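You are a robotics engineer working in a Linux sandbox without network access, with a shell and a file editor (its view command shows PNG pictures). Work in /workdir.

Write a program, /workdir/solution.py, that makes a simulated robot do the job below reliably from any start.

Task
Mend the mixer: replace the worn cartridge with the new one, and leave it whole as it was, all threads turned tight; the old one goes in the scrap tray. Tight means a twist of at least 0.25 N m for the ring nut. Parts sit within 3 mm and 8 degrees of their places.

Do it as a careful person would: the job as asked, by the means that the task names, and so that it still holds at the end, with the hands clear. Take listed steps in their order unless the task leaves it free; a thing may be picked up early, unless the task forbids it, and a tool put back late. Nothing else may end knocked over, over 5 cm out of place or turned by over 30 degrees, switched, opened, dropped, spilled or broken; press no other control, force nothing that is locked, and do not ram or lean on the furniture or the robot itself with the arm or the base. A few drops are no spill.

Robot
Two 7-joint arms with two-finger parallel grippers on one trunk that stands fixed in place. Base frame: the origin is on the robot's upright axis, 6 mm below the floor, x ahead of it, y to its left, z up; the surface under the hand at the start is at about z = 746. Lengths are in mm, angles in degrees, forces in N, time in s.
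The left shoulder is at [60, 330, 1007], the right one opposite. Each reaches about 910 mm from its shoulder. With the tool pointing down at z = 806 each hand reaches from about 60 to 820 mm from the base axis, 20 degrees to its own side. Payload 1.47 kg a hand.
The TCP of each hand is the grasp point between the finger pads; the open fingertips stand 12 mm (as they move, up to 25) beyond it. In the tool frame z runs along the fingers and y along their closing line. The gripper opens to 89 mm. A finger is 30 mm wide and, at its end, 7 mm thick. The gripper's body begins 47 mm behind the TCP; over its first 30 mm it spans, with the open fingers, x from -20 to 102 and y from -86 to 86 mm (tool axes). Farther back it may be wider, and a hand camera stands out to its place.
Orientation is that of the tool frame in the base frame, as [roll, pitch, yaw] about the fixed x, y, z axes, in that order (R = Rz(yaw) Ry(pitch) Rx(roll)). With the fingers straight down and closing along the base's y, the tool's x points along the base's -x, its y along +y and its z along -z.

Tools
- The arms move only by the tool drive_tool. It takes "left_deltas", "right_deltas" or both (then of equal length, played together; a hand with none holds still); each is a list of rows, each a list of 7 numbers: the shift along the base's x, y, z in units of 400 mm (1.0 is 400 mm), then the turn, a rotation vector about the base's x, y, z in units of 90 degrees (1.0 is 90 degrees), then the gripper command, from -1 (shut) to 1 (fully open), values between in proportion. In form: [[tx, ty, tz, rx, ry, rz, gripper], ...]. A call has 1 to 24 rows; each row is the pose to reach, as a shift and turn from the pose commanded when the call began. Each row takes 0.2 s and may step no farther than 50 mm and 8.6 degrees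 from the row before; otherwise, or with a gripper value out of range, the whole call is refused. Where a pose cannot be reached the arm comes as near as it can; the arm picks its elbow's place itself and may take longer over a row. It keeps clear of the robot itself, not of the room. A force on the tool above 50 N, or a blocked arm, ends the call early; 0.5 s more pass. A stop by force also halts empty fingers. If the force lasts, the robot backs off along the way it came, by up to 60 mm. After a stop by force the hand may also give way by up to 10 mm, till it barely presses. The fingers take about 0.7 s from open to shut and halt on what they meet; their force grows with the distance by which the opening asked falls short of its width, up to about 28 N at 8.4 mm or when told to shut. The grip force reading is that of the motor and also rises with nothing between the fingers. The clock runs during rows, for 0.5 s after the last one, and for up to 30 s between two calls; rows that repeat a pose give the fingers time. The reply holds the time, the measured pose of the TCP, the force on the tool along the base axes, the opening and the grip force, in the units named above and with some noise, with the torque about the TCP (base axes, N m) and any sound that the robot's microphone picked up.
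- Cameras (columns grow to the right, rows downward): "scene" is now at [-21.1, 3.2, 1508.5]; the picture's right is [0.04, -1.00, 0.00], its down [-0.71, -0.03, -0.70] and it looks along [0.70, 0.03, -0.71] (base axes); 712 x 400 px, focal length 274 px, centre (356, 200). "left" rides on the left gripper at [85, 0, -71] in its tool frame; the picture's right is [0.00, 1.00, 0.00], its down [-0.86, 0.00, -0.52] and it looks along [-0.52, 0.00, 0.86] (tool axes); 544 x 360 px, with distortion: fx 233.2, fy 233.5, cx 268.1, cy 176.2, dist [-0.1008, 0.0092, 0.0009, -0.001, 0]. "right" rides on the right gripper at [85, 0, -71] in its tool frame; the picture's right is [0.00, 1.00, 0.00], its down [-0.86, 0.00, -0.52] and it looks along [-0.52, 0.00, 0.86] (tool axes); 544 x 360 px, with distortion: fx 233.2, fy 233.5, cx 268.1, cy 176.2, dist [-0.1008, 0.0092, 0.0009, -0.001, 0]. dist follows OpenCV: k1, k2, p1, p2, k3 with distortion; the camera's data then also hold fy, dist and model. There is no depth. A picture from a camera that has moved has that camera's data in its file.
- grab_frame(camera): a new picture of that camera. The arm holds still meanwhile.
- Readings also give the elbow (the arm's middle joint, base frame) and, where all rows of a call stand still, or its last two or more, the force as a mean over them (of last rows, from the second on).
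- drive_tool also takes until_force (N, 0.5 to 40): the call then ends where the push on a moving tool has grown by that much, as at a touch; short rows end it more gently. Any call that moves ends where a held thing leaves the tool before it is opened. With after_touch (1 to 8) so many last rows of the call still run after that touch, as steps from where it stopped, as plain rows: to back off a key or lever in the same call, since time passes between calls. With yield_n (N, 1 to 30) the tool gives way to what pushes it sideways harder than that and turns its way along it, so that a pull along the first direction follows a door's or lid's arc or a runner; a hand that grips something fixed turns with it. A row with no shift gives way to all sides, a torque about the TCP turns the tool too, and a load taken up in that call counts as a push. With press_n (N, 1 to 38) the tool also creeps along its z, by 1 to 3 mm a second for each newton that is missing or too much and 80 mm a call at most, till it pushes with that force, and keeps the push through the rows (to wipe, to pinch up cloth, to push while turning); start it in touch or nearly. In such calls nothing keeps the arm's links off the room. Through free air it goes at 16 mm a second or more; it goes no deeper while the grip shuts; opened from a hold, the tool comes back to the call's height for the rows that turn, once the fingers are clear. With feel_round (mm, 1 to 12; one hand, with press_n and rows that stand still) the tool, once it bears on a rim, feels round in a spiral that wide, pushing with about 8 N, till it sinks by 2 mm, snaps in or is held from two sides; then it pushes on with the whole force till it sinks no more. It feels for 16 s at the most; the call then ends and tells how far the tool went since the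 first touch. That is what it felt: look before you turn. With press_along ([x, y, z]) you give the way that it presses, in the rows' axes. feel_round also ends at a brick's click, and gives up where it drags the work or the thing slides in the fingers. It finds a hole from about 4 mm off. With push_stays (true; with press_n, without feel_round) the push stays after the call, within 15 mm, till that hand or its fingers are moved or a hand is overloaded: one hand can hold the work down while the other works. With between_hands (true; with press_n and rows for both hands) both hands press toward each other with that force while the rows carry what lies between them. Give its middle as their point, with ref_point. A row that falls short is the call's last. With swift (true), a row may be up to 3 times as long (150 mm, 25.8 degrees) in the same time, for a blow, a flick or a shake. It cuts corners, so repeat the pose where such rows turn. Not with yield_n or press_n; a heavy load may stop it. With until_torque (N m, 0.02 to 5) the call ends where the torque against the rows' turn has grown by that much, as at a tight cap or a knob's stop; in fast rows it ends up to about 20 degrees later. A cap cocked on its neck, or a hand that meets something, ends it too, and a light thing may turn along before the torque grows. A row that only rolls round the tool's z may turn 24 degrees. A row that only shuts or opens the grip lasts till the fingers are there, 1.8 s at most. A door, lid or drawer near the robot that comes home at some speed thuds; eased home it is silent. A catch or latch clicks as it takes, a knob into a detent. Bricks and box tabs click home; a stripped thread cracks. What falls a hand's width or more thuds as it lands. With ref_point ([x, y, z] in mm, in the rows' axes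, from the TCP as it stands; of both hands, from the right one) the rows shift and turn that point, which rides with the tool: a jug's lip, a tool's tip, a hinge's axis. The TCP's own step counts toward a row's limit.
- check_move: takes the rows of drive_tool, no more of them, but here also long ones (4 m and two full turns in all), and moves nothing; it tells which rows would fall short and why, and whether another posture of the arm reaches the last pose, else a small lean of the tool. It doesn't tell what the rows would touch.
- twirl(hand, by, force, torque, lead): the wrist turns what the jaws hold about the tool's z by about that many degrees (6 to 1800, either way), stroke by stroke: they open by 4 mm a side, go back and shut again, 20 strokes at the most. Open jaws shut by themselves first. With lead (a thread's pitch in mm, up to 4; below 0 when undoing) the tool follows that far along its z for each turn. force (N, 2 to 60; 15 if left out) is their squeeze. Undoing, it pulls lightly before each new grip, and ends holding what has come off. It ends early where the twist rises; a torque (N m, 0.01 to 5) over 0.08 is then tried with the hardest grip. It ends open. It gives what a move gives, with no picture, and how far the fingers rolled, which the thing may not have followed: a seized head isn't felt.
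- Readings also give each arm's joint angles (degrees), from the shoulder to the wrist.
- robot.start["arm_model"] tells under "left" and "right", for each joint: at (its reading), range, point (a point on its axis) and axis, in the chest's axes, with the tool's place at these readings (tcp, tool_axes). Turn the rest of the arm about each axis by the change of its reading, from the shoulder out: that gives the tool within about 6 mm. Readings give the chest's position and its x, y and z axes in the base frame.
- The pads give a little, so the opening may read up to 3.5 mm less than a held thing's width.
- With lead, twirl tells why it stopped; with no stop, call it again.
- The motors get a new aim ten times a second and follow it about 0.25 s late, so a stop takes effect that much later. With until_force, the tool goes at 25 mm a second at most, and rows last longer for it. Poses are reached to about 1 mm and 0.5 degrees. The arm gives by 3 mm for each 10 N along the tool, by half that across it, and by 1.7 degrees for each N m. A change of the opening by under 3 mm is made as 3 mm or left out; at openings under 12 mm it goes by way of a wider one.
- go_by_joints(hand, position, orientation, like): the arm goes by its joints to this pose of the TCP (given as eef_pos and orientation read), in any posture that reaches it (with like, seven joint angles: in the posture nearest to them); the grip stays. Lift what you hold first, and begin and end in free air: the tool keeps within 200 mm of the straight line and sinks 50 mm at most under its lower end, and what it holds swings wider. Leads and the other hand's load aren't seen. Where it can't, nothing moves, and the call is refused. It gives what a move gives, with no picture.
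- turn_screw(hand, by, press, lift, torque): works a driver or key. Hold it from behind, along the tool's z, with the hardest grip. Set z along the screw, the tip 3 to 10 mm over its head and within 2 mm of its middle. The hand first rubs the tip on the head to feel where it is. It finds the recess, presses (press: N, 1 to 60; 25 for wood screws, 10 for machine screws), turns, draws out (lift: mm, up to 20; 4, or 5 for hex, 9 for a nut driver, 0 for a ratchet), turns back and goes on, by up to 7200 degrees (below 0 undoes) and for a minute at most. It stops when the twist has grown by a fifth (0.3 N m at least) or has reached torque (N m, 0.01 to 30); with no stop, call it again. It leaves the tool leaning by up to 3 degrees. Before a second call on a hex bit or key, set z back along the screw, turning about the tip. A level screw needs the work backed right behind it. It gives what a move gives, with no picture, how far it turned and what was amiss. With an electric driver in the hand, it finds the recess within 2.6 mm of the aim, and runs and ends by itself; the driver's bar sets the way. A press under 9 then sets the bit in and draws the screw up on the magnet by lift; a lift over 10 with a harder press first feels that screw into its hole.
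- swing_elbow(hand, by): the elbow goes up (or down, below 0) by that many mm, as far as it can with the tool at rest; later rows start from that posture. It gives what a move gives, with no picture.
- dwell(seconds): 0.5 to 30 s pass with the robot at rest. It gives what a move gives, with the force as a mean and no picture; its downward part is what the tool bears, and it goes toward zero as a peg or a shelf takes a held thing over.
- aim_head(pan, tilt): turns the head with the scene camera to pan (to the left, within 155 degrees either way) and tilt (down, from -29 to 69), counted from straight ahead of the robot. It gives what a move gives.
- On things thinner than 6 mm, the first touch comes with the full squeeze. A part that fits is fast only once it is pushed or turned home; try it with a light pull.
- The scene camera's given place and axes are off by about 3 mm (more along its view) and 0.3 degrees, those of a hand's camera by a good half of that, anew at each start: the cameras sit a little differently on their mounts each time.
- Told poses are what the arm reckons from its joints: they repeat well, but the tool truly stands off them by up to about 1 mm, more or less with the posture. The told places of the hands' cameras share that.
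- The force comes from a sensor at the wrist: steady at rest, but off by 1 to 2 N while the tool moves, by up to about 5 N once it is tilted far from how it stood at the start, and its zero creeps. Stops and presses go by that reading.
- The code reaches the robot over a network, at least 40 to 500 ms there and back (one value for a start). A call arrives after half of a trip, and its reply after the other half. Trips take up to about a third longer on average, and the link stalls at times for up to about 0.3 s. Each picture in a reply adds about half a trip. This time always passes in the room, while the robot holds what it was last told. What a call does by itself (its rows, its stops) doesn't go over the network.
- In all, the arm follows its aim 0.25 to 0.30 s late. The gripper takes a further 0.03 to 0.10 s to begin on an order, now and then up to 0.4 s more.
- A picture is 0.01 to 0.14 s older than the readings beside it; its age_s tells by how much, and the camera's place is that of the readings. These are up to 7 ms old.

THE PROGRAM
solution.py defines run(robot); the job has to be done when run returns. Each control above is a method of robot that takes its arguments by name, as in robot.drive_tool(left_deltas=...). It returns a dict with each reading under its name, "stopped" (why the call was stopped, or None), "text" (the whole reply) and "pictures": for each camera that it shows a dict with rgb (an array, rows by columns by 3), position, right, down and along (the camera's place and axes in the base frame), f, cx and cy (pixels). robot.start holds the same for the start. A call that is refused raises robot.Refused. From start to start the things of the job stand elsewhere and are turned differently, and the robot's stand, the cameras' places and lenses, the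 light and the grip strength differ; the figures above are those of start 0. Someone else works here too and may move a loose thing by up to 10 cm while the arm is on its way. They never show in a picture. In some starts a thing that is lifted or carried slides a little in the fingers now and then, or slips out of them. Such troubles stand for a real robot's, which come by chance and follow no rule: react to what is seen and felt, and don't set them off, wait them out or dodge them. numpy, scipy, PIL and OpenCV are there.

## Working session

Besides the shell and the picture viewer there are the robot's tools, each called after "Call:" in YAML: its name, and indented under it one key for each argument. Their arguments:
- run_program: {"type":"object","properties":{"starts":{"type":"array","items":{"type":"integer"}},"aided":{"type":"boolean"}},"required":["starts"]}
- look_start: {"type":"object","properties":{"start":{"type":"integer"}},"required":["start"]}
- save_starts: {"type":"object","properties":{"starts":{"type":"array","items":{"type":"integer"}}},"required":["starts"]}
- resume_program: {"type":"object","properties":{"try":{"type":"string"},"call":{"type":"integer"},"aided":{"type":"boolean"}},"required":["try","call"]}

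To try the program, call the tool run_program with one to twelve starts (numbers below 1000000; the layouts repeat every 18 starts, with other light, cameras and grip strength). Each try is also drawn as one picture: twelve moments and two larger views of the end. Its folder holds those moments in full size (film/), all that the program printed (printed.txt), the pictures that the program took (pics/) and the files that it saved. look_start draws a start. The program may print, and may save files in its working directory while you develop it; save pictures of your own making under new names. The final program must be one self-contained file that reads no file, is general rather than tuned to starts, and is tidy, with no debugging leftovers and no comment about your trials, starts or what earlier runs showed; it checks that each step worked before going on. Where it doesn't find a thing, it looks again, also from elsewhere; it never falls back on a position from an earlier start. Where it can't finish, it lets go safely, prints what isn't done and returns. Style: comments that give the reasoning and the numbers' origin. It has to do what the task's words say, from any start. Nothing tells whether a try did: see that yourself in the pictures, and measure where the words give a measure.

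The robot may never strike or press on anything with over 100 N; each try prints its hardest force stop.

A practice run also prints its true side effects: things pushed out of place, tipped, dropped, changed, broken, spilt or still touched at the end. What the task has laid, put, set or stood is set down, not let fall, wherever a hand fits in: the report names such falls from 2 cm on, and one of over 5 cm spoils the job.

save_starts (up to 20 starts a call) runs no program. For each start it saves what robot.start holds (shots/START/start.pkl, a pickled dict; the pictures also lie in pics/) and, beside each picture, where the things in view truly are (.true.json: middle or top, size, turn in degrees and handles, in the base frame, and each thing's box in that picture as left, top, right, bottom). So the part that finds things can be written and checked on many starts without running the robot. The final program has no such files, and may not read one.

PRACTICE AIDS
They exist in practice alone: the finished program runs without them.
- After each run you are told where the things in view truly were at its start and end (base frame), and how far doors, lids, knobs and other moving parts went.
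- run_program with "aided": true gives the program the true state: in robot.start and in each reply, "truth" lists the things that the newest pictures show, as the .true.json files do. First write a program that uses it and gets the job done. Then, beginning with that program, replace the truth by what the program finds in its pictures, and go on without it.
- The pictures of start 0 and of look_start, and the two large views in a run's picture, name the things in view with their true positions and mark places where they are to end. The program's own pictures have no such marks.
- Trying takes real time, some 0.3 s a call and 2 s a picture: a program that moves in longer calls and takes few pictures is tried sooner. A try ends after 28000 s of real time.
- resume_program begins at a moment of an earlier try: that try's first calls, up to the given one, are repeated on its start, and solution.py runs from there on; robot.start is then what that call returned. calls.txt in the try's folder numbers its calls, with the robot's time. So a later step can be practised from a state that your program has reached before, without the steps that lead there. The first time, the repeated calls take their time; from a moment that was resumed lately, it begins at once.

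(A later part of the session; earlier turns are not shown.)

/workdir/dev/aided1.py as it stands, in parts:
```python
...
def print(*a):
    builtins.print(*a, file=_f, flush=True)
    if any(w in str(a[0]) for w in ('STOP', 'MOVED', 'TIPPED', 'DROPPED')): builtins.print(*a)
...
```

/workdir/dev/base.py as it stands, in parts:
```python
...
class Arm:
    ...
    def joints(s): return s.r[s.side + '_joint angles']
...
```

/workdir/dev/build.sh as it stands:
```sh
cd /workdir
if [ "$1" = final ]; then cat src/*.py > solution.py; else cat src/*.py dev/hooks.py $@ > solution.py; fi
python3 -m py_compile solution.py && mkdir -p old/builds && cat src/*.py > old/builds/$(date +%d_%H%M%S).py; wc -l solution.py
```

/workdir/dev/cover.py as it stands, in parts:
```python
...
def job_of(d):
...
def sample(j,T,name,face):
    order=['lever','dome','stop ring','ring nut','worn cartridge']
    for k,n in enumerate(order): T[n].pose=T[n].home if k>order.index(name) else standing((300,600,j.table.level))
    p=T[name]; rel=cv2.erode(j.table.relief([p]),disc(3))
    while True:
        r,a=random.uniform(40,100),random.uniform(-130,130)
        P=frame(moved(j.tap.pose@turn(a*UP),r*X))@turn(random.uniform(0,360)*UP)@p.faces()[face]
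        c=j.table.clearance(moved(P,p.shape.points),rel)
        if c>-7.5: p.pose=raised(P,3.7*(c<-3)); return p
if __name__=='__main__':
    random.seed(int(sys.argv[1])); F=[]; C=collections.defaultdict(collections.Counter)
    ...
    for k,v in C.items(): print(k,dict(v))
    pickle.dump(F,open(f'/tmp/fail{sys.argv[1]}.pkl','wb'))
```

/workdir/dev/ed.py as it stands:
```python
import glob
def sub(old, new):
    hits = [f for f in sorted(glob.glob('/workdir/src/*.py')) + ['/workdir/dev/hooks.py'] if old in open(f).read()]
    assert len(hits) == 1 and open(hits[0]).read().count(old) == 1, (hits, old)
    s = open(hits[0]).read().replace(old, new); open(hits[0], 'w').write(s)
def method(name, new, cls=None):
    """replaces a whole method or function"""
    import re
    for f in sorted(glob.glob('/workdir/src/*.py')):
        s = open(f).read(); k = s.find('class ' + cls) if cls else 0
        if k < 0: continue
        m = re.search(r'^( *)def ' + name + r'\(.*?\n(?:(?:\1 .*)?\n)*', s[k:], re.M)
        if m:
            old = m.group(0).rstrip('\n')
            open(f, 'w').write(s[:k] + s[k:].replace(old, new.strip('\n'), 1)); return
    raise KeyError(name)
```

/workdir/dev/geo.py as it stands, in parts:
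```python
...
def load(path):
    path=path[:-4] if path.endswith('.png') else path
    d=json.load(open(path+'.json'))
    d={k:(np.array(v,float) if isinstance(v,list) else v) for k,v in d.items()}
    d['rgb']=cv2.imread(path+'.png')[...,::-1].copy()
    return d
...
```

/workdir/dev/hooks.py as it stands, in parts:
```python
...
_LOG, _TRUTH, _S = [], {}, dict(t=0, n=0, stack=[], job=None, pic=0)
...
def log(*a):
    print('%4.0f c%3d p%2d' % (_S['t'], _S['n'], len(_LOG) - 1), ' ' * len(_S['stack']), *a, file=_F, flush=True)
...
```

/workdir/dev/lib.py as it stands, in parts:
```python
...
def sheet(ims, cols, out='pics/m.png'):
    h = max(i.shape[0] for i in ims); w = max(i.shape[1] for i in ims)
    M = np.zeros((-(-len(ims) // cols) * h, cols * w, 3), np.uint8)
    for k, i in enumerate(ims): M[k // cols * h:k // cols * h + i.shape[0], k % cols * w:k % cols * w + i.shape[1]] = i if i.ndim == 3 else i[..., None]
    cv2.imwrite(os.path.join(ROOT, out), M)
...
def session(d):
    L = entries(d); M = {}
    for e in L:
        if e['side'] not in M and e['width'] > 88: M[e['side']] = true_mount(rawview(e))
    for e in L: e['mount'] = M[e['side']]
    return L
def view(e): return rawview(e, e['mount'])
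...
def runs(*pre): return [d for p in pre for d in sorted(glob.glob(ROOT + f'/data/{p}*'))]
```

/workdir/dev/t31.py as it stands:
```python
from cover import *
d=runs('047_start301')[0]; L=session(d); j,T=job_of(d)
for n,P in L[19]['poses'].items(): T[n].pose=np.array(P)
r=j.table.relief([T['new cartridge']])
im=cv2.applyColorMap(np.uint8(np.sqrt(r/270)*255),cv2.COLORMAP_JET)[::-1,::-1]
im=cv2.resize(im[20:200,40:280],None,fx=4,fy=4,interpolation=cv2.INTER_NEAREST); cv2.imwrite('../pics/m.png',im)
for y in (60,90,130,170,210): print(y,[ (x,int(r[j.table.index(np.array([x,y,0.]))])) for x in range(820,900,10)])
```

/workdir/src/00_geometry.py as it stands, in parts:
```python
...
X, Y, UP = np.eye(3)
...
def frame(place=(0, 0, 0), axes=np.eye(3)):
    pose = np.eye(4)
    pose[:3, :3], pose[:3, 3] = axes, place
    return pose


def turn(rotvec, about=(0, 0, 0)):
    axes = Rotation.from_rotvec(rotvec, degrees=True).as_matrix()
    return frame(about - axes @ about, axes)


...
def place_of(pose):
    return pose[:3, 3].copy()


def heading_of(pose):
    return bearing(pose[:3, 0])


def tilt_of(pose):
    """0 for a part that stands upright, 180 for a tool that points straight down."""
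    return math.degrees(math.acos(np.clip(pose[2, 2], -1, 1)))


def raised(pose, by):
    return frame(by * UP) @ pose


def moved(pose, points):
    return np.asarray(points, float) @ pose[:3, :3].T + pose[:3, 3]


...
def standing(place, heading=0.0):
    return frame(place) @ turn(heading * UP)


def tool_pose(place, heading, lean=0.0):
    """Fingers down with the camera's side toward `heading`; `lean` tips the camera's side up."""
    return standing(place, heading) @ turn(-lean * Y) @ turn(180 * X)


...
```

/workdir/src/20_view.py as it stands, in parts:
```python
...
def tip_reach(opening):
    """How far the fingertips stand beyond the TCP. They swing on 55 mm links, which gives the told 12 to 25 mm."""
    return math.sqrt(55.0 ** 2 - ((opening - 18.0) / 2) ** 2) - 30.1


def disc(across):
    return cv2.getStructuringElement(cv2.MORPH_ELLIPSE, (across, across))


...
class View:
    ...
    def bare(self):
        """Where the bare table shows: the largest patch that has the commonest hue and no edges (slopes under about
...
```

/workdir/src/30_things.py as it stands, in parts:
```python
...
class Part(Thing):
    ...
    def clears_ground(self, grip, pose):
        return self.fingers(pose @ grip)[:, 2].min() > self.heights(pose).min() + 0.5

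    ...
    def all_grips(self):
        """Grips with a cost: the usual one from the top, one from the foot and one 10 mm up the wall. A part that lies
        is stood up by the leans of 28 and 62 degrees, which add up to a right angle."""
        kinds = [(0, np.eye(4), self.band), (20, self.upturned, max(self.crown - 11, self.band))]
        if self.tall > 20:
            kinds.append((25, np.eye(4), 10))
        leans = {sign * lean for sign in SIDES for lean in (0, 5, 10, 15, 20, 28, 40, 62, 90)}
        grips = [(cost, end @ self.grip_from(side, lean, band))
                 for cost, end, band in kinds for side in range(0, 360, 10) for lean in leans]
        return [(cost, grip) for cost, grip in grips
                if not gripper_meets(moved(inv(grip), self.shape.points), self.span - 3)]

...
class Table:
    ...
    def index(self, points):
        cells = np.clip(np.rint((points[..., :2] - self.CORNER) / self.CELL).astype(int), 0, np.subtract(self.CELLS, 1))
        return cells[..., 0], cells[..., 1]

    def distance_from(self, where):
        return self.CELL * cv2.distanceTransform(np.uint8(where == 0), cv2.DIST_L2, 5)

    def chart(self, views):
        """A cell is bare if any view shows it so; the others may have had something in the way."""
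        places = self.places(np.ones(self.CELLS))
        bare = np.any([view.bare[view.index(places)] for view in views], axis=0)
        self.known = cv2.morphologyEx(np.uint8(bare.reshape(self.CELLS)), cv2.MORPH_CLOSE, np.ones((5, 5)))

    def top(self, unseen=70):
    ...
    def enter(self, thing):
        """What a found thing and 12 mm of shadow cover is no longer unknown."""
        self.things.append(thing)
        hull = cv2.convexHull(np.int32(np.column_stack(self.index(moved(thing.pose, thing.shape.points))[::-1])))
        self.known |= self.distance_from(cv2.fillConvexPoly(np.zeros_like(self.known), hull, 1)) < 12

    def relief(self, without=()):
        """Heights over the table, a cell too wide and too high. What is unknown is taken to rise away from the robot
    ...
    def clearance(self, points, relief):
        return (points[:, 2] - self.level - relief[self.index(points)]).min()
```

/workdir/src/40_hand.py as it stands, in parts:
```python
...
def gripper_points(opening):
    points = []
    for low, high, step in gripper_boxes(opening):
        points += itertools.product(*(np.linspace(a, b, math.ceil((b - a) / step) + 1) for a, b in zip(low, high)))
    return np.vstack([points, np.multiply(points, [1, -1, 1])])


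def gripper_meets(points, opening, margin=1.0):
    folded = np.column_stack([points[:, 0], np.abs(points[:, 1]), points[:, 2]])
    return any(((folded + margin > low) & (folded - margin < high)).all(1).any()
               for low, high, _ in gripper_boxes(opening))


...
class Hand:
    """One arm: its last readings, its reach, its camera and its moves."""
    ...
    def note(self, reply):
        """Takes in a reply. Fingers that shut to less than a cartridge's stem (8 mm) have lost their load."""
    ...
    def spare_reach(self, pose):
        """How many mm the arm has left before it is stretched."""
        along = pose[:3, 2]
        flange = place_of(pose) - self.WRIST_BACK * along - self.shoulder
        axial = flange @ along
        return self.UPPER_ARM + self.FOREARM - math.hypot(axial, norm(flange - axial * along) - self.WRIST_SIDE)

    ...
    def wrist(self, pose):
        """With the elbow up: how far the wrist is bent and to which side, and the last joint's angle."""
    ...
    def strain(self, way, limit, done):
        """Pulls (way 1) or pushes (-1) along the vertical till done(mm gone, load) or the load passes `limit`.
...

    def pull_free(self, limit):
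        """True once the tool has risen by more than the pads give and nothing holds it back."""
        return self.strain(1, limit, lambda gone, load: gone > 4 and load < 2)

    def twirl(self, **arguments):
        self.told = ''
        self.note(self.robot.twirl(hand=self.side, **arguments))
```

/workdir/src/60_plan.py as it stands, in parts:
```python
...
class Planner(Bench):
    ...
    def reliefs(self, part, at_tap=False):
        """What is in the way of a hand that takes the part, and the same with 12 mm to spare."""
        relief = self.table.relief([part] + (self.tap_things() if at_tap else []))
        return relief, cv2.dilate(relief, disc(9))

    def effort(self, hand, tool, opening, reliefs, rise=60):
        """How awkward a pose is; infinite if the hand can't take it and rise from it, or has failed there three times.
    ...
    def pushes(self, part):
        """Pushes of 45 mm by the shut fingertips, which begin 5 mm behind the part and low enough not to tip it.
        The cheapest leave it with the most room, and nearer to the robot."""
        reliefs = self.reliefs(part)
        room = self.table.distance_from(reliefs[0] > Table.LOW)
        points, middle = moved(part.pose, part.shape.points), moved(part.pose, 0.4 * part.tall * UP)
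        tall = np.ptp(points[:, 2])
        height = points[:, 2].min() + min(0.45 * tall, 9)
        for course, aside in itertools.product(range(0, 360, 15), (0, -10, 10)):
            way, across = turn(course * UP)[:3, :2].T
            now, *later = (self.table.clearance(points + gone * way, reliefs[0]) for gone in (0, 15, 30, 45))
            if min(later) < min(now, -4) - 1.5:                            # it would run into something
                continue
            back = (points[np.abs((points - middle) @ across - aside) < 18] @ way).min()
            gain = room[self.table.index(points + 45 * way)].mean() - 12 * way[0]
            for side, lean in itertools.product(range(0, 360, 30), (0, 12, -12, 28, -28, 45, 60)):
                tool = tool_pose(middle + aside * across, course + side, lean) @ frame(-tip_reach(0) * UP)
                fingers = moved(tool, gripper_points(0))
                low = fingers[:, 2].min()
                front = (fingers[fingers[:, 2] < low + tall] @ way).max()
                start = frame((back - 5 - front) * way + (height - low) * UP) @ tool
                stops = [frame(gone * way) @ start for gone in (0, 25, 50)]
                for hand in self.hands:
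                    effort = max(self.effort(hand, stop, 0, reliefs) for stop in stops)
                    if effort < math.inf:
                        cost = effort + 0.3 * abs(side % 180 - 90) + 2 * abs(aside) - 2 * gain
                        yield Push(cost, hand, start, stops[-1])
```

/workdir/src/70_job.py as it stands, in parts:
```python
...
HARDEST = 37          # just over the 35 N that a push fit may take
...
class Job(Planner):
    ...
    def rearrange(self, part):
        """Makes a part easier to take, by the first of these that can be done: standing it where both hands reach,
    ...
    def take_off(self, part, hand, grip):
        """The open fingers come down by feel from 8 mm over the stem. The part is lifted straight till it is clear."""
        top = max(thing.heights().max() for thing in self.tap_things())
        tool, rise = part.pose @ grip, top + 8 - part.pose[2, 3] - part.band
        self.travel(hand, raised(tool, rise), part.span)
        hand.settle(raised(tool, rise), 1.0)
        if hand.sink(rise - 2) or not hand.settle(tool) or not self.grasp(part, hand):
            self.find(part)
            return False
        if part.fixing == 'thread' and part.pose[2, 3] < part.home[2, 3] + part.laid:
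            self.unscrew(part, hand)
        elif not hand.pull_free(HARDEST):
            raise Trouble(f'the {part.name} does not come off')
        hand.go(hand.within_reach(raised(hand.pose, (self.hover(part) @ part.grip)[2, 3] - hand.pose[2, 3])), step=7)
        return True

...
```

```bash
cd /workdir; python3 - <<'E'
import sys; sys.path.insert(0,'dev')
from ed import *
sub('''                start = frame((back - 5 - front) * way + (height - low) * UP) @ tool
''','''                if front > middle @ way + 25:                              # the camera or the body would come first
                    continue
                start = frame((back - 5 - front) * way + (height - low) * UP) @ tool
''')
method('pull_free','''
    def pull_free(self, limit):
        """True once the tool has risen by more than the pads give and nothing holds it back. Out at the tap the
        shoulder's motor lifts only some 20 N; with the elbow swung aside, its bearings take a share of the load."""
        def pull():
            return self.strain(1, limit, lambda gone, load: gone > 4 and load < 2)

        free = pull()
        if not free:
            self.note(self.robot.swing_elbow(hand=self.side, by=-90))
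            free = pull()
            self.note(self.robot.swing_elbow(hand=self.side, by=90))
        return free
''')
sub('''        elif not hand.pull_free(HARDEST):
''','''        elif not hand.pull_free(HARDEST):
            hand.load = None
''')
E
cd dev; cat > cover2.py <<'E'
"""planning coverage for fallen parts, all round the tap"""
from cover import *
def sample(j,T,name,face):
    order=['lever','dome','stop ring','ring nut','worn cartridge']
    for k,n in enumerate(order): T[n].pose=T[n].home if k>order.index(name) else standing((300,600,j.table.level))
    p=T[name]; rel=cv2.erode(j.table.relief([p]),disc(3))
    while True:
        r,a=random.uniform(40,140),random.uniform(-180,180)
        P=frame(moved(j.tap.pose@turn(a*UP),r*X))@turn(random.uniform(0,360)*UP)@[np.eye(4),p.lying@turn(random.choice(p.rolls)*UP),p.upturned][face]
        c=j.table.clearance(moved(P,p.shape.points),rel)
        if c>-7.5: p.pose=raised(P,3.7*(c<-3)); return p
def trial(j,p):
    out=[]
    j.take=lambda p,m: True
    j.hand_over=lambda p,h: out.append('pass')
    j.set_down=lambda p,h,t,*a: out.append('up' if tilt_of(t)<5 else 'aslies')
    def push(p):
        c,h,a,b=min(j.pushes(p),key=lambda x:x[0],default=[math.inf]*4)
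        if c==math.inf: out.append('FAIL')
        else: out.append('push'); p.pose=frame(0.9*(place_of(b)-place_of(a)))@p.pose
    j.push_out=push
    while len(out)<5 and (not out or out[-1]=='push'): j.rearrange(p)
    return out
if __name__=='__main__':
    random.seed(int(sys.argv[1])); F=[]; C=collections.defaultdict(collections.Counter)
    for d in runs('043')[int(sys.argv[1])%2::2]:
        j,T=job_of(d)
        for name,face in (('lever',0),('lever',2),('dome',0),('dome',2),('stop ring',0),('ring nut',0),('ring nut',2),('worn cartridge',1),('worn cartridge',1)):
            for _ in range(4):
                p=sample(j,T,name,face); state={n:t.pose for n,t in T.items()}; P=p.pose
                out=trial(j,p); C[name,face]['+'.join(out)]+=1
                if out[-1] in('FAIL','push'): F.append((d,name,state)); print(d[-3:],name,face,place_of(P).round(),place_of(inv(j.tap.pose)@P).round(),round(heading_of(inv(j.tap.pose)@P)),len(out),flush=True)
    for k,v in C.items(): print(k,dict(v))
    pickle.dump(F,open(f'/tmp/fail{sys.argv[1]}.pkl','wb'))
E
(python3 cover2.py 0 > /tmp/c0.log 2>&1 & python3 cover2.py 1 > /tmp/c1.log 2>&1; wait); cat /tmp/c0.log /tmp/c1.log
```

```text
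222 stop ring 0 [787. 229. 731.] [-96.  -7.   0.] 88 1
222 ring nut 0 [743. 245. 735.] [-52. -22.   4.] 73 2
222 ring nut 0 [750. 222. 735.] [-59.   0.   4.] 49 1
222 worn cartridge 1 [743. 234. 751.] [-52. -12.  20.] 127 5
222 worn cartridge 1 [757. 128. 747.] [-67.  94.  17.] 141 1
226 lever 0 [747.  97. 744.] [-34.  61.   4.] -13 1
226 stop ring 0 [757. 127. 744.] [-41.  30.   4.] 45 1
226 ring nut 2 [744. 104. 759.] [-31.  54.  19.] -88 1
226 worn cartridge 1 [770. 243. 761.] [-43. -87.  21.] -1 1
226 worn cartridge 1 [756. 205. 757.] [-33. -47.  17.] -86 2
230 lever 0 [681.  59. 736.] [43. 38.  4.] 49 1
232 stop ring 0 [750. 133. 739.] [-52.  27.   4.] 80 1
232 worn cartridge 1 [768. 160. 751.] [-69.  -0.  16.] 46 5
232 worn cartridge 1 [666. 195. 751.] [ 35. -30.  16.] 137 1
('lever', 0) {'up': 21, 'FAIL': 2, 'push+push+up': 1}
('lever', 2) {'push+aslies': 2, 'pass': 18, 'aslies': 4}
('dome', 0) {'up': 22, 'push+push+up': 1, 'push+up': 1}
('dome', 2) {'pass': 24}
('stop ring', 0) {'up': 20, 'FAIL': 3, 'push+up': 1}
('ring nut', 0) {'push+FAIL': 1, 'FAIL': 1, 'up': 20, 'push+up': 1, 'push+push+up': 1}
('ring nut', 2) {'pass': 23, 'FAIL': 1}
('worn cartridge', 1) {'push+push+push+push+push': 2, 'FAIL': 3, 'pass': 18, 'up': 13, 'aslies': 6, 'push+push+pass': 1, 'push+pass': 3, 'push+FAIL': 1, 'push+up': 1}
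223 worn cartridge 1 [757. 182. 751.] [-85.  59.  17.] -72 5
223 worn cartridge 1 [748. 190. 751.] [-76.  50.  17.] 168 1
225 ring nut 2 [760. 208. 757.] [-34. -46.  19.] -106 1
227 lever 0 [736. 260. 732.] [-27.  48.   0.] -12 1
227 dome 0 [771. 280. 736.] [-65.  31.   4.] 157 5
227 stop ring 0 [768. 302. 736.] [-64.  10.   4.] -132 1
227 stop ring 0 [749. 320. 736.] [-47. -10.   4.] -48 2
227 ring nut 2 [755. 335. 751.] [-55. -25.  19.] 19 2
227 worn cartridge 1 [540. 235. 749.] [170.  50.  17.] 109 1
227 worn cartridge 1 [593. 236. 749.] [117.  55.  17.] 11 5
227 worn cartridge 1 [674. 339. 749.] [ 25. -38.  17.] 180 1
229 lever 0 [767. 209. 744.] [-62. -10.   4.] -92 2
229 dome 0 [809. 229. 740.] [-105.  -28.    0.] -156 3
229 ring nut 2 [811. 142. 755.] [-102.   59.   15.] -71 1
229 worn cartridge 1 [676.  99. 761.] [36. 94. 21.] 138 1
229 worn cartridge 1 [775. 195. 758.] [-68.   4.  17.] -41 5
231 lever 2 [720. 322. 770.] [-38. -40.  28.] -95 1
231 ring nut 0 [745. 290. 745.] [-58.  -6.   4.] 86 1
231 ring nut 2 [755. 309. 760.] [-70. -24.  18.] -170 1
231 worn cartridge 1 [778. 249. 759.] [-88.  39.  17.] 99 5
231 worn cartridge 1 [717. 239. 759.] [-26.  43.  17.] 10 1
231 worn cartridge 1 [741. 307. 762.] [-57. -23.  21.] -119 5
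233 dome 0 [757. 128. 751.] [-70.  -7.   4.] -60 5
233 stop ring 0 [720. 166. 748.] [-35. -45.   0.] 175 1
('lever', 0) {'up': 20, 'push+up': 2, 'FAIL': 1, 'push+FAIL': 1}
('lever', 2) {'pass': 19, 'push+pass': 1, 'aslies': 3, 'FAIL': 1}
('dome', 0) {'up': 20, 'push+push+push+push+push': 2, 'push+push+FAIL': 1, 'push+up': 1}
('dome', 2) {'pass': 23, 'push+pass': 1}
('stop ring', 0) {'push+up': 1, 'up': 19, 'push+push+up': 1, 'FAIL': 2, 'push+FAIL': 1}
('ring nut', 0) {'up': 22, 'push+up': 1, 'FAIL': 1}
('ring nut', 2) {'pass': 20, 'FAIL': 3, 'push+FAIL': 1}
('worn cartridge', 1) {'push+push+push+push+push': 5, 'pass': 22, 'push+pass': 2, 'aslies': 3, 'FAIL': 5, 'up': 8, 'push+aslies': 1, 'push+push+pass': 1, 'push+up': 1}
```

```bash
cd /workdir/dev; cat > t32.py <<'E'
from cover2 import *
d=runs('047_start301')[0]; L=session(d); j,T=job_of(d)
for n,P in L[19]['poses'].items(): T[n].pose=np.array(P)
L2=json.load(open(ROOT+'/data/057_start301/log.json')); p=T['new cartridge']; p.pose=np.array(L2[4]['poses']['new cartridge'])
print(p.pose)
for b in sorted(j.pushes(p),key=lambda x:x[0])[:6]: print(round(b.cost),b.hand.side,place_of(b.start),round(heading_of(b.start)),round(tilt_of(b.start)),place_of(b.end)-place_of(b.start))
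print(trial(j,p),place_of(p.pose))
E
python3 t32.py
```

```text
[[  0.95  -0.29   0.11 796.11]
 [ -0.11   0.03   0.99 115.22]
 [ -0.29  -0.96  -0.   758.05]
 [  0.    -0.    -0.     1.  ]]
95 left [753.29 119.05 776.72] -45 168 [35.36 35.36  0.  ]
100 left [747.95 106.6  778.34] 45 152 [35.36 35.36  0.  ]
116 left [745.75 104.41 777.66] 45 135 [35.36 35.36  0.  ]
['push', 'FAIL'] [827.93 147.04 758.05]
```

```bash
cd /workdir; cp /tmp/fail0.pkl dev/fail0.pkl; cp /tmp/fail1.pkl dev/fail1.pkl; python3 - <<'E'
import sys; sys.path.insert(0,'dev')
from ed import *
sub('''        is stood up by the leans of 28 and 62 degrees, which add up to a right angle."""
''','''        is stood up by the leans of 28 and 62 degrees, which add up to a right angle. Taken 6 mm less deep from the
        side, it lets the tool tilt round it without a finger meeting the table."""
''')
sub('''        return [(cost, grip) for cost, grip in grips
                if not gripper_meets(moved(inv(grip)''','''        grips += [(cost + 15, grip @ frame(-6 * UP)) for cost, grip in grips if abs(tilt_of(grip) - 90) < 1]
        return [(cost, grip) for cost, grip in grips
                if not gripper_meets(moved(inv(grip)''')
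E
cd dev; python3 t32.py | tail -1; cat > cover3.py <<'E'
from cover2 import *
F=pickle.load(open(f'fail{sys.argv[1]}.pkl','rb')); J={}; n=0; t0=time.time()
for d,name,state in F:
    if d not in J: J[d]=job_of(d)
    j,T=J[d]
    for k,P in state.items(): T[k].pose=P
    P=T[name].pose; out=trial(j,T[name]); ok=out[-1] not in('FAIL','push'); n+=ok
    print(d[-3:],name[:9],place_of(inv(j.tap.pose)@P)[:2].round(),len(out),'ok' if ok else out[-1],end=' | ')
print('\nsolved',n,'of',len(F),round(time.time()-t0))
E
(python3 cover3.py 0 > /tmp/c0.log 2>&1 & python3 cover3.py 1 > /tmp/c1.log 2>&1; wait); tail -qn1 /tmp/c0.log /tmp/c1.log
cd ..; python3 - <<'E'
import sys; sys.path.insert(0,'dev')
from ed import *
sub('''            for side, lean in itertools.product(range(0, 360, 30), (0, 12, -12, 28, -28, 45, 60)):
                tool = tool_pose(middle + aside * across, course + side, lean) @ frame(-tip_reach(0) * UP)
''','''            for side, lean, cant in itertools.product(range(0, 360, 30), (0, 12, -12, 28, -28, 45, 60), (0, -19, 19)):
                tool = tool_pose(middle + aside * across, course + side, lean) @ turn(cant * X) @ frame(-tip_reach(0) * UP)
''')
E
cd dev; (python3 cover3.py 0 > /tmp/c0.log 2>&1 & python3 cover3.py 1 > /tmp/c1.log 2>&1; wait); cat /tmp/c0.log /tmp/c1.log
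```

```text
['push', 'FAIL'] [827.93 147.04 758.05]
solved 4 of 14 123
solved 5 of 24 277
222 stop ring [-96.  -7.] 1 FAIL | 222 ring nut [-52. -22.] 4 FAIL | 222 ring nut [-59.   0.] 3 ok | 222 worn cart [-52. -12.] 3 ok | 222 worn cart [-67.  94.] 1 FAIL | 226 lever [-34.  61.] 1 FAIL | 226 stop ring [-41.  30.] 1 FAIL | 226 ring nut [-31.  54.] 1 FAIL | 226 worn cart [-43. -87.] 1 ok | 226 worn cart [-33. -47.] 2 FAIL | 230 lever [43. 38.] 2 ok | 232 stop ring [-52.  27.] 2 ok | 232 worn cart [-69.  -0.] 1 ok | 232 worn cart [ 35. -30.] 1 ok | 
solved 7 of 14 172
223 worn cart [-85.  59.] 1 ok | 223 worn cart [-76.  50.] 1 ok | 225 ring nut [-34. -46.] 1 FAIL | 227 lever [-27.  48.] 1 FAIL | 227 dome [-65.  31.] 5 push | 227 stop ring [-64.  10.] 1 FAIL | 227 stop ring [-47. -10.] 2 FAIL | 227 ring nut [-55. -25.] 2 FAIL | 227 worn cart [170.  50.] 1 FAIL | 227 worn cart [117.  55.] 2 ok | 227 worn cart [ 25. -38.] 1 FAIL | 229 lever [-62. -10.] 3 ok | 229 dome [-105.  -28.] 3 FAIL | 229 ring nut [-102.   59.] 1 FAIL | 229 worn cart [36. 94.] 1 FAIL | 229 worn cart [-68.   4.] 3 ok | 231 lever [-38. -40.] 1 FAIL | 231 ring nut [-58.  -6.] 1 FAIL | 231 ring nut [-70. -24.] 1 FAIL | 231 worn cart [-88.  39.] 1 ok | 231 worn cart [-26.  43.] 1 FAIL | 231 worn cart [-57. -23.] 3 ok | 233 dome [-70.  -7.] 2 ok | 233 stop ring [-35. -45.] 1 FAIL | 
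solved 8 of 24 282
```

```bash
cd /workdir/dev; cat > t33.py <<'E'
from cover2 import *
def why(j,p):
    rel=j.reliefs(p)
    for c,g in p.all_grips:
        tool=p.pose@g
        if tilt_of(tool)<140 or abs(tool[2,1])>0.5: continue
        for h in j.hands:
            sp=min(h.spare_reach(tool),h.spare_reach(raised(tool,60)))
            if sp<0: continue
            pts=moved(tool,gripper_points(round(p.span))); cl=pts[:,2]-j.table.level-rel[0][j.table.index(pts)]; k=cl.argmin()
            if cl[k]>-45: print(c,h.side,'tilt',round(tilt_of(g)),'cant',round(math.degrees(math.asin(tool[2,1]))),'hd',round(heading_of(tool)),'spare',round(sp),'ground',p.clears_ground(g,p.pose),'clear',round(cl[k]),pts[k].round(),gripper_points(round(p.span))[k].round(),np.round(h.wrist(tool)),j.effort(h,tool,p.span,rel))
if __name__=='__main__':
    d=runs('047_start301')[0]; L=session(d); j,T=job_of(d)
    for n,P in L[19]['poses'].items(): T[n].pose=np.array(P)
    L2=json.load(open(ROOT+'/data/057_start301/log.json')); p=T['new cartridge']; p.pose=np.array(L2[4]['poses']['new cartridge'])
    why(j,p)
E
python3 t33.py
```

```text
0 left tilt 118 cant 13 hd 77 spare 18 ground False clear -45 [723. 205. 799.] [ -5. -71. -45.] [ 57. -35.  67.] inf
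0 left tilt 118 cant -13 hd -103 spare 18 ground False clear -45 [723. 205. 799.] [  5.  71. -45.] [  57.  -35. -113.] inf
20 left tilt 90 cant 13 hd 84 spare 11 ground True clear -39 [812. 118. 794.] [  9.  23. -19.] [ 53.   3. 102.] inf
20 left tilt 90 cant -13 hd -96 spare 11 ground True clear -39 [812. 118. 794.] [ -9. -23. -19.] [ 53.   3. -78.] inf
25 left tilt 90 cant 13 hd 84 spare 16 ground True clear -39 [812. 123. 794.] [-15.  23. -19.] [ 51.   2. 100.] inf
25 left tilt 90 cant -13 hd -96 spare 16 ground True clear -39 [812. 123. 794.] [ 15. -23. -19.] [ 51.   2. -80.] inf
15 left tilt 90 cant 13 hd 84 spare 21 ground True clear -39 [722. 203. 804.] [ 24. -71. -45.] [50.  2. 97.] inf
15 left tilt 90 cant -13 hd -96 spare 21 ground True clear -39 [722. 203. 804.] [-24.  71. -45.] [ 50.   2. -83.] inf
35 left tilt 90 cant 13 hd 84 spare 12 ground True clear -40 [812. 117. 793.] [  8.  23. -12.] [ 53.   3. 102.] inf
35 left tilt 90 cant -13 hd -96 spare 12 ground True clear -40 [812. 117. 793.] [ -8. -23. -12.] [ 53.   3. -78.] inf
40 left tilt 90 cant 13 hd 84 spare 17 ground True clear -33 [811. 124. 800.] [-15.  23. -19.] [ 51.   2. 100.] inf
40 left tilt 90 cant -13 hd -96 spare 17 ground True clear -33 [811. 124. 800.] [ 15. -23. -19.] [ 51.   2. -80.] inf
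```

```bash
cd /workdir/dev; python3 t31.py >/dev/null
```

```text
(no output)
```

View /workdir/pics/m.png

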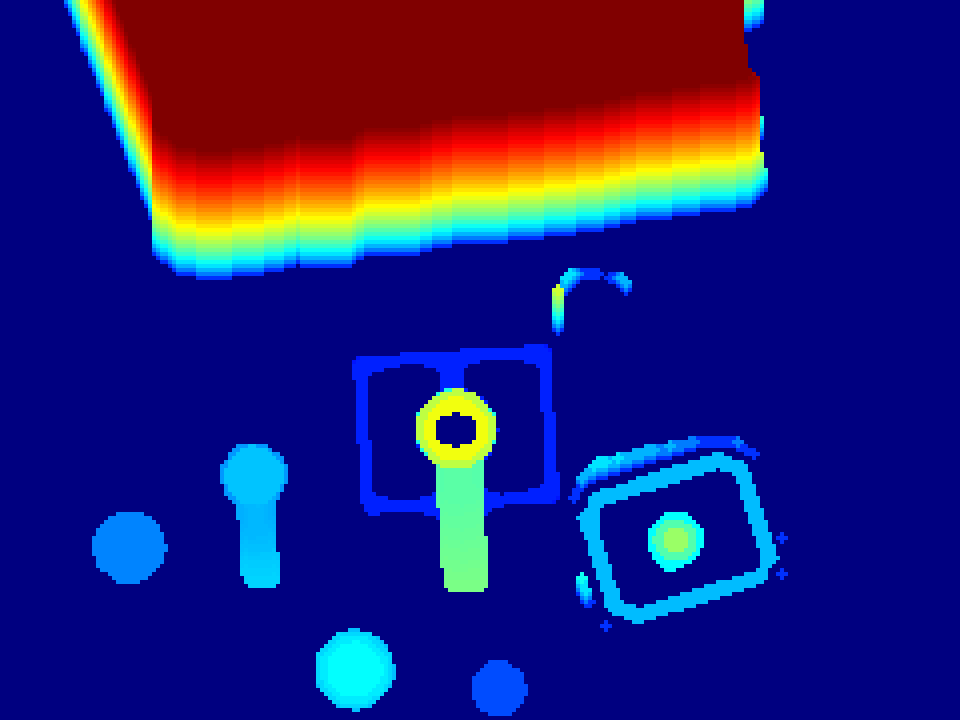

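```bash
cd /workdir; python3 - <<'E'
import sys; sys.path.insert(0,'dev')
from ed import *
sub('''    def chart(self, views):
''','''    def know(self, cells):
        """Gaps of under 15 mm between known cells are grain or the edges of shadows."""
        self.known = cv2.morphologyEx(np.uint8(cells), cv2.MORPH_CLOSE, np.ones((5, 5)))

    def chart(self, views):
''')
sub('''        bare = np.any([view.bare[view.index(places)] for view in views], axis=0)
        self.known = cv2.morphologyEx(np.uint8(bare.reshape(self.CELLS)), cv2.MORPH_CLOSE, np.ones((5, 5)))
''','''        self.know(np.any([view.bare[view.index(places)] for view in views], axis=0).reshape(self.CELLS))
''')
sub('''        self.known |= self.distance_from(cv2.fillConvexPoly(np.zeros_like(self.known), hull, 1)) < 12
''','''        self.know(self.known | (self.distance_from(cv2.fillConvexPoly(np.zeros_like(self.known), hull, 1)) < 12))
''')
E
cd dev; python3 t32.py | tail -4; cat > t34.py <<'E'
from cover import *
ims=[]
for d in runs('043')+runs('040')[:6]+runs('047'):
    j,T=job_of(d); r=j.table.relief(list(T.values()))
    im=cv2.applyColorMap(np.uint8(np.sqrt(r/270)*255),cv2.COLORMAP_JET)
    for t in (j.tap,j.tray,T['new cartridge']): im[j.table.index(moved(t.pose,t.shape.points))]=255
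    im=np.ascontiguousarray(im[::-1,::-1][30:250,50:350]); cv2.putText(im,d[-3:],(2,210),0,.5,(255,255,255)); ims.append(im)
sheet(ims,5)
E
python3 t34.py
```

```text
-55 left [805.28  86.28 777.98] -45 158 [-12.94  48.3    0.  ]
-47 left [791.32  88.87 777.98] -30 158 [ 0. 50.  0.]
-47 left [807.92  85.63 775.42] 75 161 [-12.94  48.3    0.  ]
['pass'] [796.11 115.22 758.05]
```

View /workdir/pics/m.png

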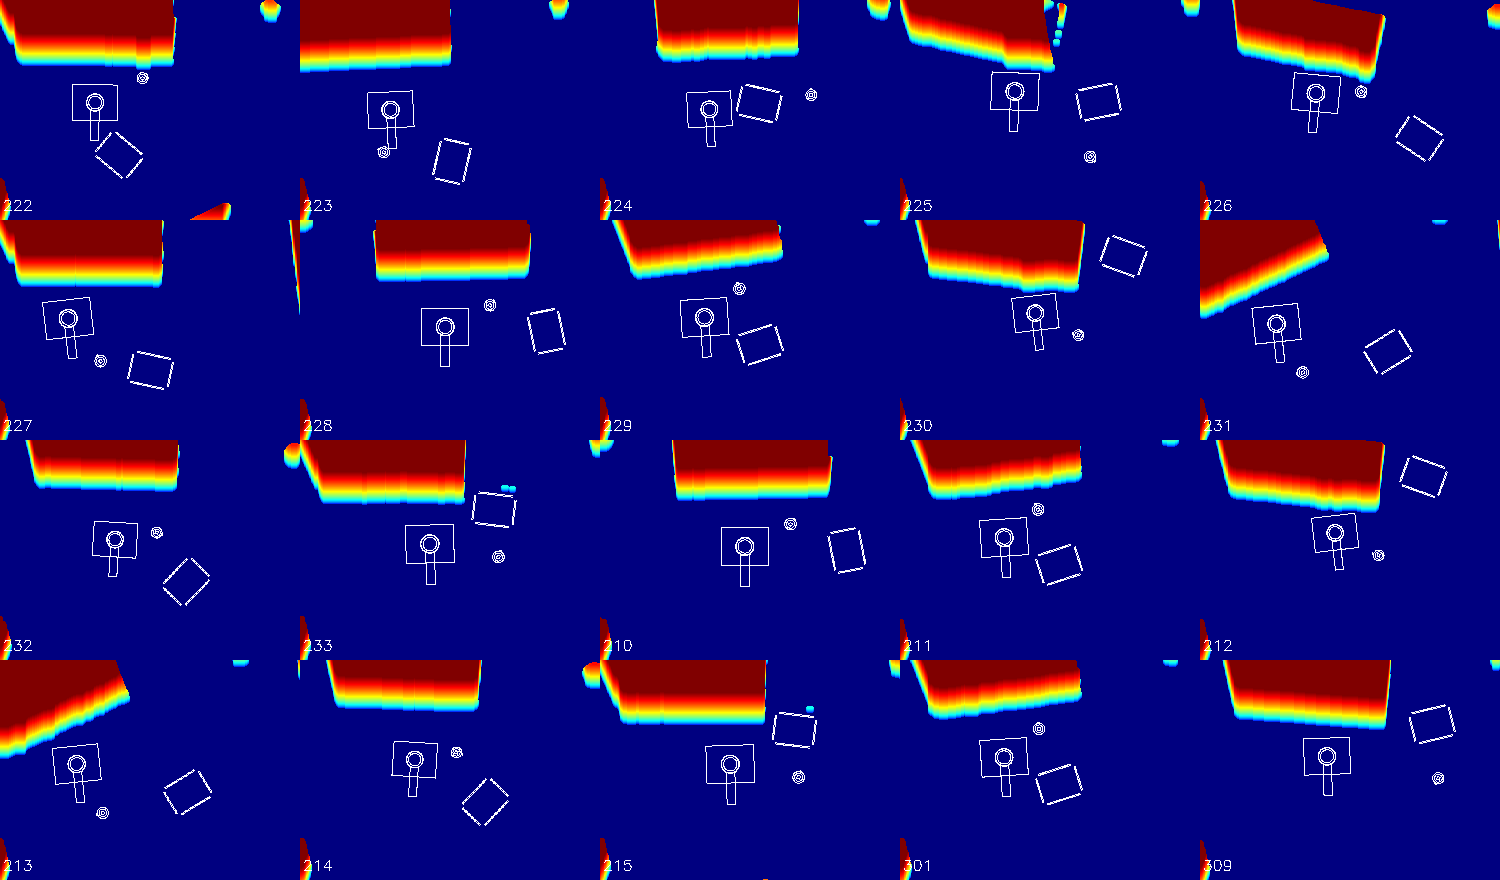

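```bash
cd /workdir; python3 - <<'E'
import sys; sys.path.insert(0,'dev')
from ed import *
sub('''            for side, lean, cant in itertools.product(range(0, 360, 30), (0, 12, -12, 28, -28, 45, 60), (0, -19, 19)):
                tool = tool_pose(middle + aside * across, course + side, lean) @ turn(cant * X) @ frame(-tip_reach(0) * UP)
''','''            for side, lean, cant in itertools.product(range(0, 360, 30), (0, 12, -12, 28, -28, 45, 60), (0, -19, 19)):
                tip = tool_pose(middle + aside * across, course + side, lean) @ turn(cant * X)
                tool = tip @ frame(-tip_reach(0) * UP)
''')
sub('''cost = effort + 0.3 * abs(side % 180 - 90) + 2 * abs(aside) - 2 * gain''','''cost = effort + abs(cant) + 0.3 * abs(side % 180 - 90) + 2 * abs(aside) - 2 * gain''')
E
awk 'length>120' src/*.py; cd dev; python3 mkresume.py 047_start301 19 'new cartridge' 5; cd ..; sh dev/build.sh dev/resume.py; cd dev; (nohup python3 cover3.py 0 > /tmp/c0.log 2>&1; nohup python3 cover3.py 1 > /tmp/c1.log 2>&1) > /dev/null 2>&1 &
```

```text
1769 solution.py
```

Call:
resume_program:
  try: "046_start301"
  call: 144
  aided: true

```text
start 301: the program ran to its end; ended at 626 s after 128 calls; force stops 0; side effects: none; picture: runs/058_start301/film.png
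truly, at the start (base frame, mm): new cartridge middle [793.0, 91.0, 777.0], turned 104.0 degrees; dome cover middle [706.0, 196.0, 841.0], turned -86.0 degrees; tap lever middle [676.0, 194.0, 875.0], turned -86.0 degrees; scrap top [624.0, 29.0, 745.0], turned 108.0 degrees; scrap tray middle [624.0, 29.0, 754.0], turned 108.0 degrees
truly, at the end (base frame, mm): new cartridge middle [705.0, 196.0, 839.0], turned -88.0 degrees; hot stop ring middle [514.0, 153.0, 745.0], turned -86.0 degrees; ring nut middle [629.0, 447.0, 748.0], turned -92.0 degrees; dome cover middle [532.0, 273.0, 759.0], turned -87.0 degrees; tap lever middle [646.0, 349.0, 755.0], turned -86.0 degrees; worn cartridge middle [624.0, 31.0, 781.0], turned -102.0 degrees; scrap top [624.0, 29.0, 745.0], turned 108.0 degrees; scrap tray middle [624.0, 29.0, 754.0], turned 108.0 degrees; leaflet middle [952.0, 198.0, 876.0], turned -83.0 degrees
```

```bash
cd /workdir; grep -vE "plan .* None|sightings" runs/058_start301/log.txt | sed 's/  */ /g' | cut -c1-150 | head -24; cat > dev/weak.py <<'E'

# ================= first pull too weak (dev only)
_pf, _st2 = Hand.pull_free, Hand.strain
def _pf2(self, limit):
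    _S['weak'] = 1; j0 = self.joints; r = _pf(self, limit); log('DROPPED-ELBOW', r, j0.round(), _S.get('mid'), self.joints.round()); return r
def _st3(self, way, limit, done):
    if _S.pop('weak', 0): limit = 5
    _S['mid'] = self.joints.round(), (self.force - self.idle_force).round()
    return _st2(self, way, limit, done)
Hand.pull_free, Hand.strain = _pf2, _st3
E
sh dev/build.sh dev/weak.py
```

```text
 417 c 9 p 3 confirm new cartridge True 
 417 c 9 p 3 find new cartridge None m0.76 [795.8 115.1 758.3] h173.7 t90.0 ERR [-1.7 0.9 -1. ] yaw 89.7 truetilt 90 (6s cpu)
 417 c 9 p 3 plan new cartridge left cost 91 side -51 lean -90 -> [795.8 115.1 758.3] h173.7 t90.0 
 439 c 13 p 4 check new cartridge True m0.75 [796.4 115.3 758.3] h172.8 t90.0 ERR [-0.6 1.1 -1. ] yaw 88.8 truetilt 90 
 443 c 15 p 4 sink False 
 443 c 16 p 5 check new cartridge True m0.66 [796.6 115.5 758.3] h173.3 t90.0 ERR [-0.6 1.3 -1. ] yaw 89.3 truetilt 90 
 443 c 16 p 5 pick_up new cartridge False 
 443 c 16 p 5 rearrange new cartridge None (10s cpu)
 443 c 16 p 5 advance new cartridge False (10s cpu)
 443 c 16 p 5 plan new cartridge left cost 119 side -148 lean 90 -> [796.4 115. 758.7] h-7.0 t90.0 
 451 c 19 p 6 check new cartridge True m0.81 [795.8 115.7 758.7] h-6.5 t90.0 ERR [0.2 1.3 0.2] yaw -90.5 truetilt 90 
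 456 c 21 p 6 sink False 
 456 c 22 p 7 check new cartridge True m0.70 [795.7 116.1 758.7] h-6.6 t90.0 ERR [0.2 1.7 0.3] yaw -90.6 truetilt 90 
 462 c 28 p 7 grasp new cartridge True dw 10.6 F 27.7 
 462 c 28 p 7 pick_up new cartridge True 
 471 c 32 p 8 regard new cartridge m0.71 d[-0.1 0.2 -0. ] rot[0. 0. 0.] ERR [-0.1 0.3 -0.3] yaw -90.4 truetilt 91 
 483 c 37 p 9 hand_over sees [ 1.5 -2. 0.1] m0.59
 489 c 39 p 9 grasp new cartridge True dw 0.5 F 28.0 
 498 c 44 p 9 hand_over new cartridge None 
 498 c 44 p 9 rearrange new cartridge None 
 498 c 44 p 9 advance new cartridge False 
 498 c 44 p 9 plan new cartridge right cost 19 side 150 lean 0 -> [484. 69. 742.2] h-176.4 t0.0 
 507 c 47 p10 regard new cartridge m0.80 d[-0.4 0.2 -0. ] rot[ 0. -0. -3.3] ERR [ 0.3 -0.5 1. ] yaw -1.2 truetilt 1 
 512 c 49 p10 sink True gap 0.4 
1757 solution.py
```

Call:
run_program:
  starts: [309,310,227,300,302,231]
  aided: true

```text
start 309: the program ran to its end; ended at 876 s after 332 calls; force stops 1, the hardest at 50 N; side effects: none; picture: runs/059_start309/film.png
truly, at the start (base frame, mm): new cartridge middle [642.0, -207.0, 768.0], turned -112.0 degrees; dome cover middle [710.0, 128.0, 831.0], turned -88.0 degrees; tap lever middle [680.0, 127.0, 864.0], turned -88.0 degrees; scrap top [805.0, -190.0, 736.0], turned -76.0 degrees
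truly, at the end (base frame, mm): dome cover middle [710.0, 128.0, 831.0], turned -88.0 degrees; tap lever middle [680.0, 127.0, 864.0], turned -88.0 degrees; worn cartridge middle [805.0, -187.0, 772.0], turned -151.0 degrees; scrap top [805.0, -190.0, 736.0], turned -76.0 degrees

start 310: the program ran to its end; ended at 868 s after 362 calls; force stops 0; side effects: none; picture: runs/059_start310/film.png
truly, at the start (base frame, mm): new cartridge middle [657.0, -19.0, 770.0], turned -110.0 degrees; dome cover middle [717.0, 88.0, 832.0], turned -92.0 degrees; tap lever middle [688.0, 90.0, 864.0], turned -92.0 degrees; scrap top [584.0, -162.0, 739.0], turned 55.0 degrees; scrap tray middle [584.0, -162.0, 748.0], turned 55.0 degrees
truly, at the end (base frame, mm): dome cover middle [717.0, 88.0, 832.0], turned -92.0 degrees; tap lever middle [688.0, 89.0, 864.0], turned -91.0 degrees; worn cartridge middle [586.0, -159.0, 774.0], turned -112.0 degrees; scrap top [584.0, -162.0, 739.0], turned 55.0 degrees

start 227: the program ran to its end; ended at 750 s after 288 calls; force stops 0; side effects: none; picture: runs/059_start227/film.png
truly, at the start (base frame, mm): new cartridge middle [576.0, 206.0, 768.0], turned 123.0 degrees; dome cover middle [703.0, 304.0, 834.0], turned -84.0 degrees; tap lever middle [673.0, 300.0, 867.0], turned -84.0 degrees; scrap top [546.0, 56.0, 735.0], turned -102.0 degrees; scrap tray middle [546.0, 56.0, 745.0], turned -102.0 degrees
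truly, at the end (base frame, mm): dome cover middle [703.0, 304.0, 834.0], turned -84.0 degrees; tap lever middle [673.0, 300.0, 867.0], turned -84.0 degrees; worn cartridge middle [546.0, 56.0, 772.0], turned -96.0 degrees; scrap top [546.0, 56.0, 735.0], turned -102.0 degrees

start 300: the program ran to its end; ended at 763 s after 347 calls; force stops 0; side effects: none; picture: runs/059_start300/film.png
truly, at the start (base frame, mm): new cartridge middle [745.0, -64.0, 779.0], turned 55.0 degrees; dome cover middle [678.0, 74.0, 844.0], turned -90.0 degrees; tap lever middle [648.0, 74.0, 877.0], turned -90.0 degrees; scrap top [666.0, -233.0, 747.0], turned -169.0 degrees
truly, at the end (base frame, mm): dome cover middle [678.0, 74.0, 844.0], turned -90.0 degrees; tap lever middle [648.0, 74.0, 877.0], turned -90.0 degrees; worn cartridge middle [666.0, -231.0, 783.0], turned -128.0 degrees; scrap top [666.0, -233.0, 747.0], turned -169.0 degrees

start 302: the program ran to its end; ended at 773 s after 353 calls; force stops 0; side effects: none; picture: runs/059_start302/film.png
truly, at the start (base frame, mm): new cartridge middle [652.0, -27.0, 766.0], turned 163.0 degrees; dome cover middle [719.0, 103.0, 826.0], turned -83.0 degrees; tap lever middle [691.0, 100.0, 857.0], turned -83.0 degrees; scrap top [889.0, -162.0, 735.0], turned -110.0 degrees
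truly, at the end (base frame, mm): dome cover middle [719.0, 103.0, 826.0], turned -84.0 degrees; tap lever middle [691.0, 100.0, 857.0], turned -84.0 degrees; worn cartridge middle [889.0, -161.0, 769.0], turned -49.0 degrees; scrap top [889.0, -162.0, 735.0], turned -110.0 degrees

start 231: the program ran to its end; ended at 749 s after 312 calls; force stops 0; side effects: none; picture: runs/059_start231/film.png
truly, at the start (base frame, mm): new cartridge middle [540.0, 200.0, 777.0], turned -164.0 degrees; dome cover middle [686.0, 278.0, 840.0], turned -84.0 degrees; tap lever middle [657.0, 275.0, 873.0], turned -84.0 degrees; scrap top [602.0, -56.0, 745.0], turned -59.0 degrees; scrap tray middle [602.0, -56.0, 755.0], turned -59.0 degrees
truly, at the end (base frame, mm): dome cover middle [686.0, 278.0, 840.0], turned -84.0 degrees; tap lever middle [657.0, 276.0, 873.0], turned -85.0 degrees; worn cartridge middle [601.0, -56.0, 781.0], turned -113.0 degrees; scrap top [602.0, -56.0, 745.0], turned -59.0 degrees
```

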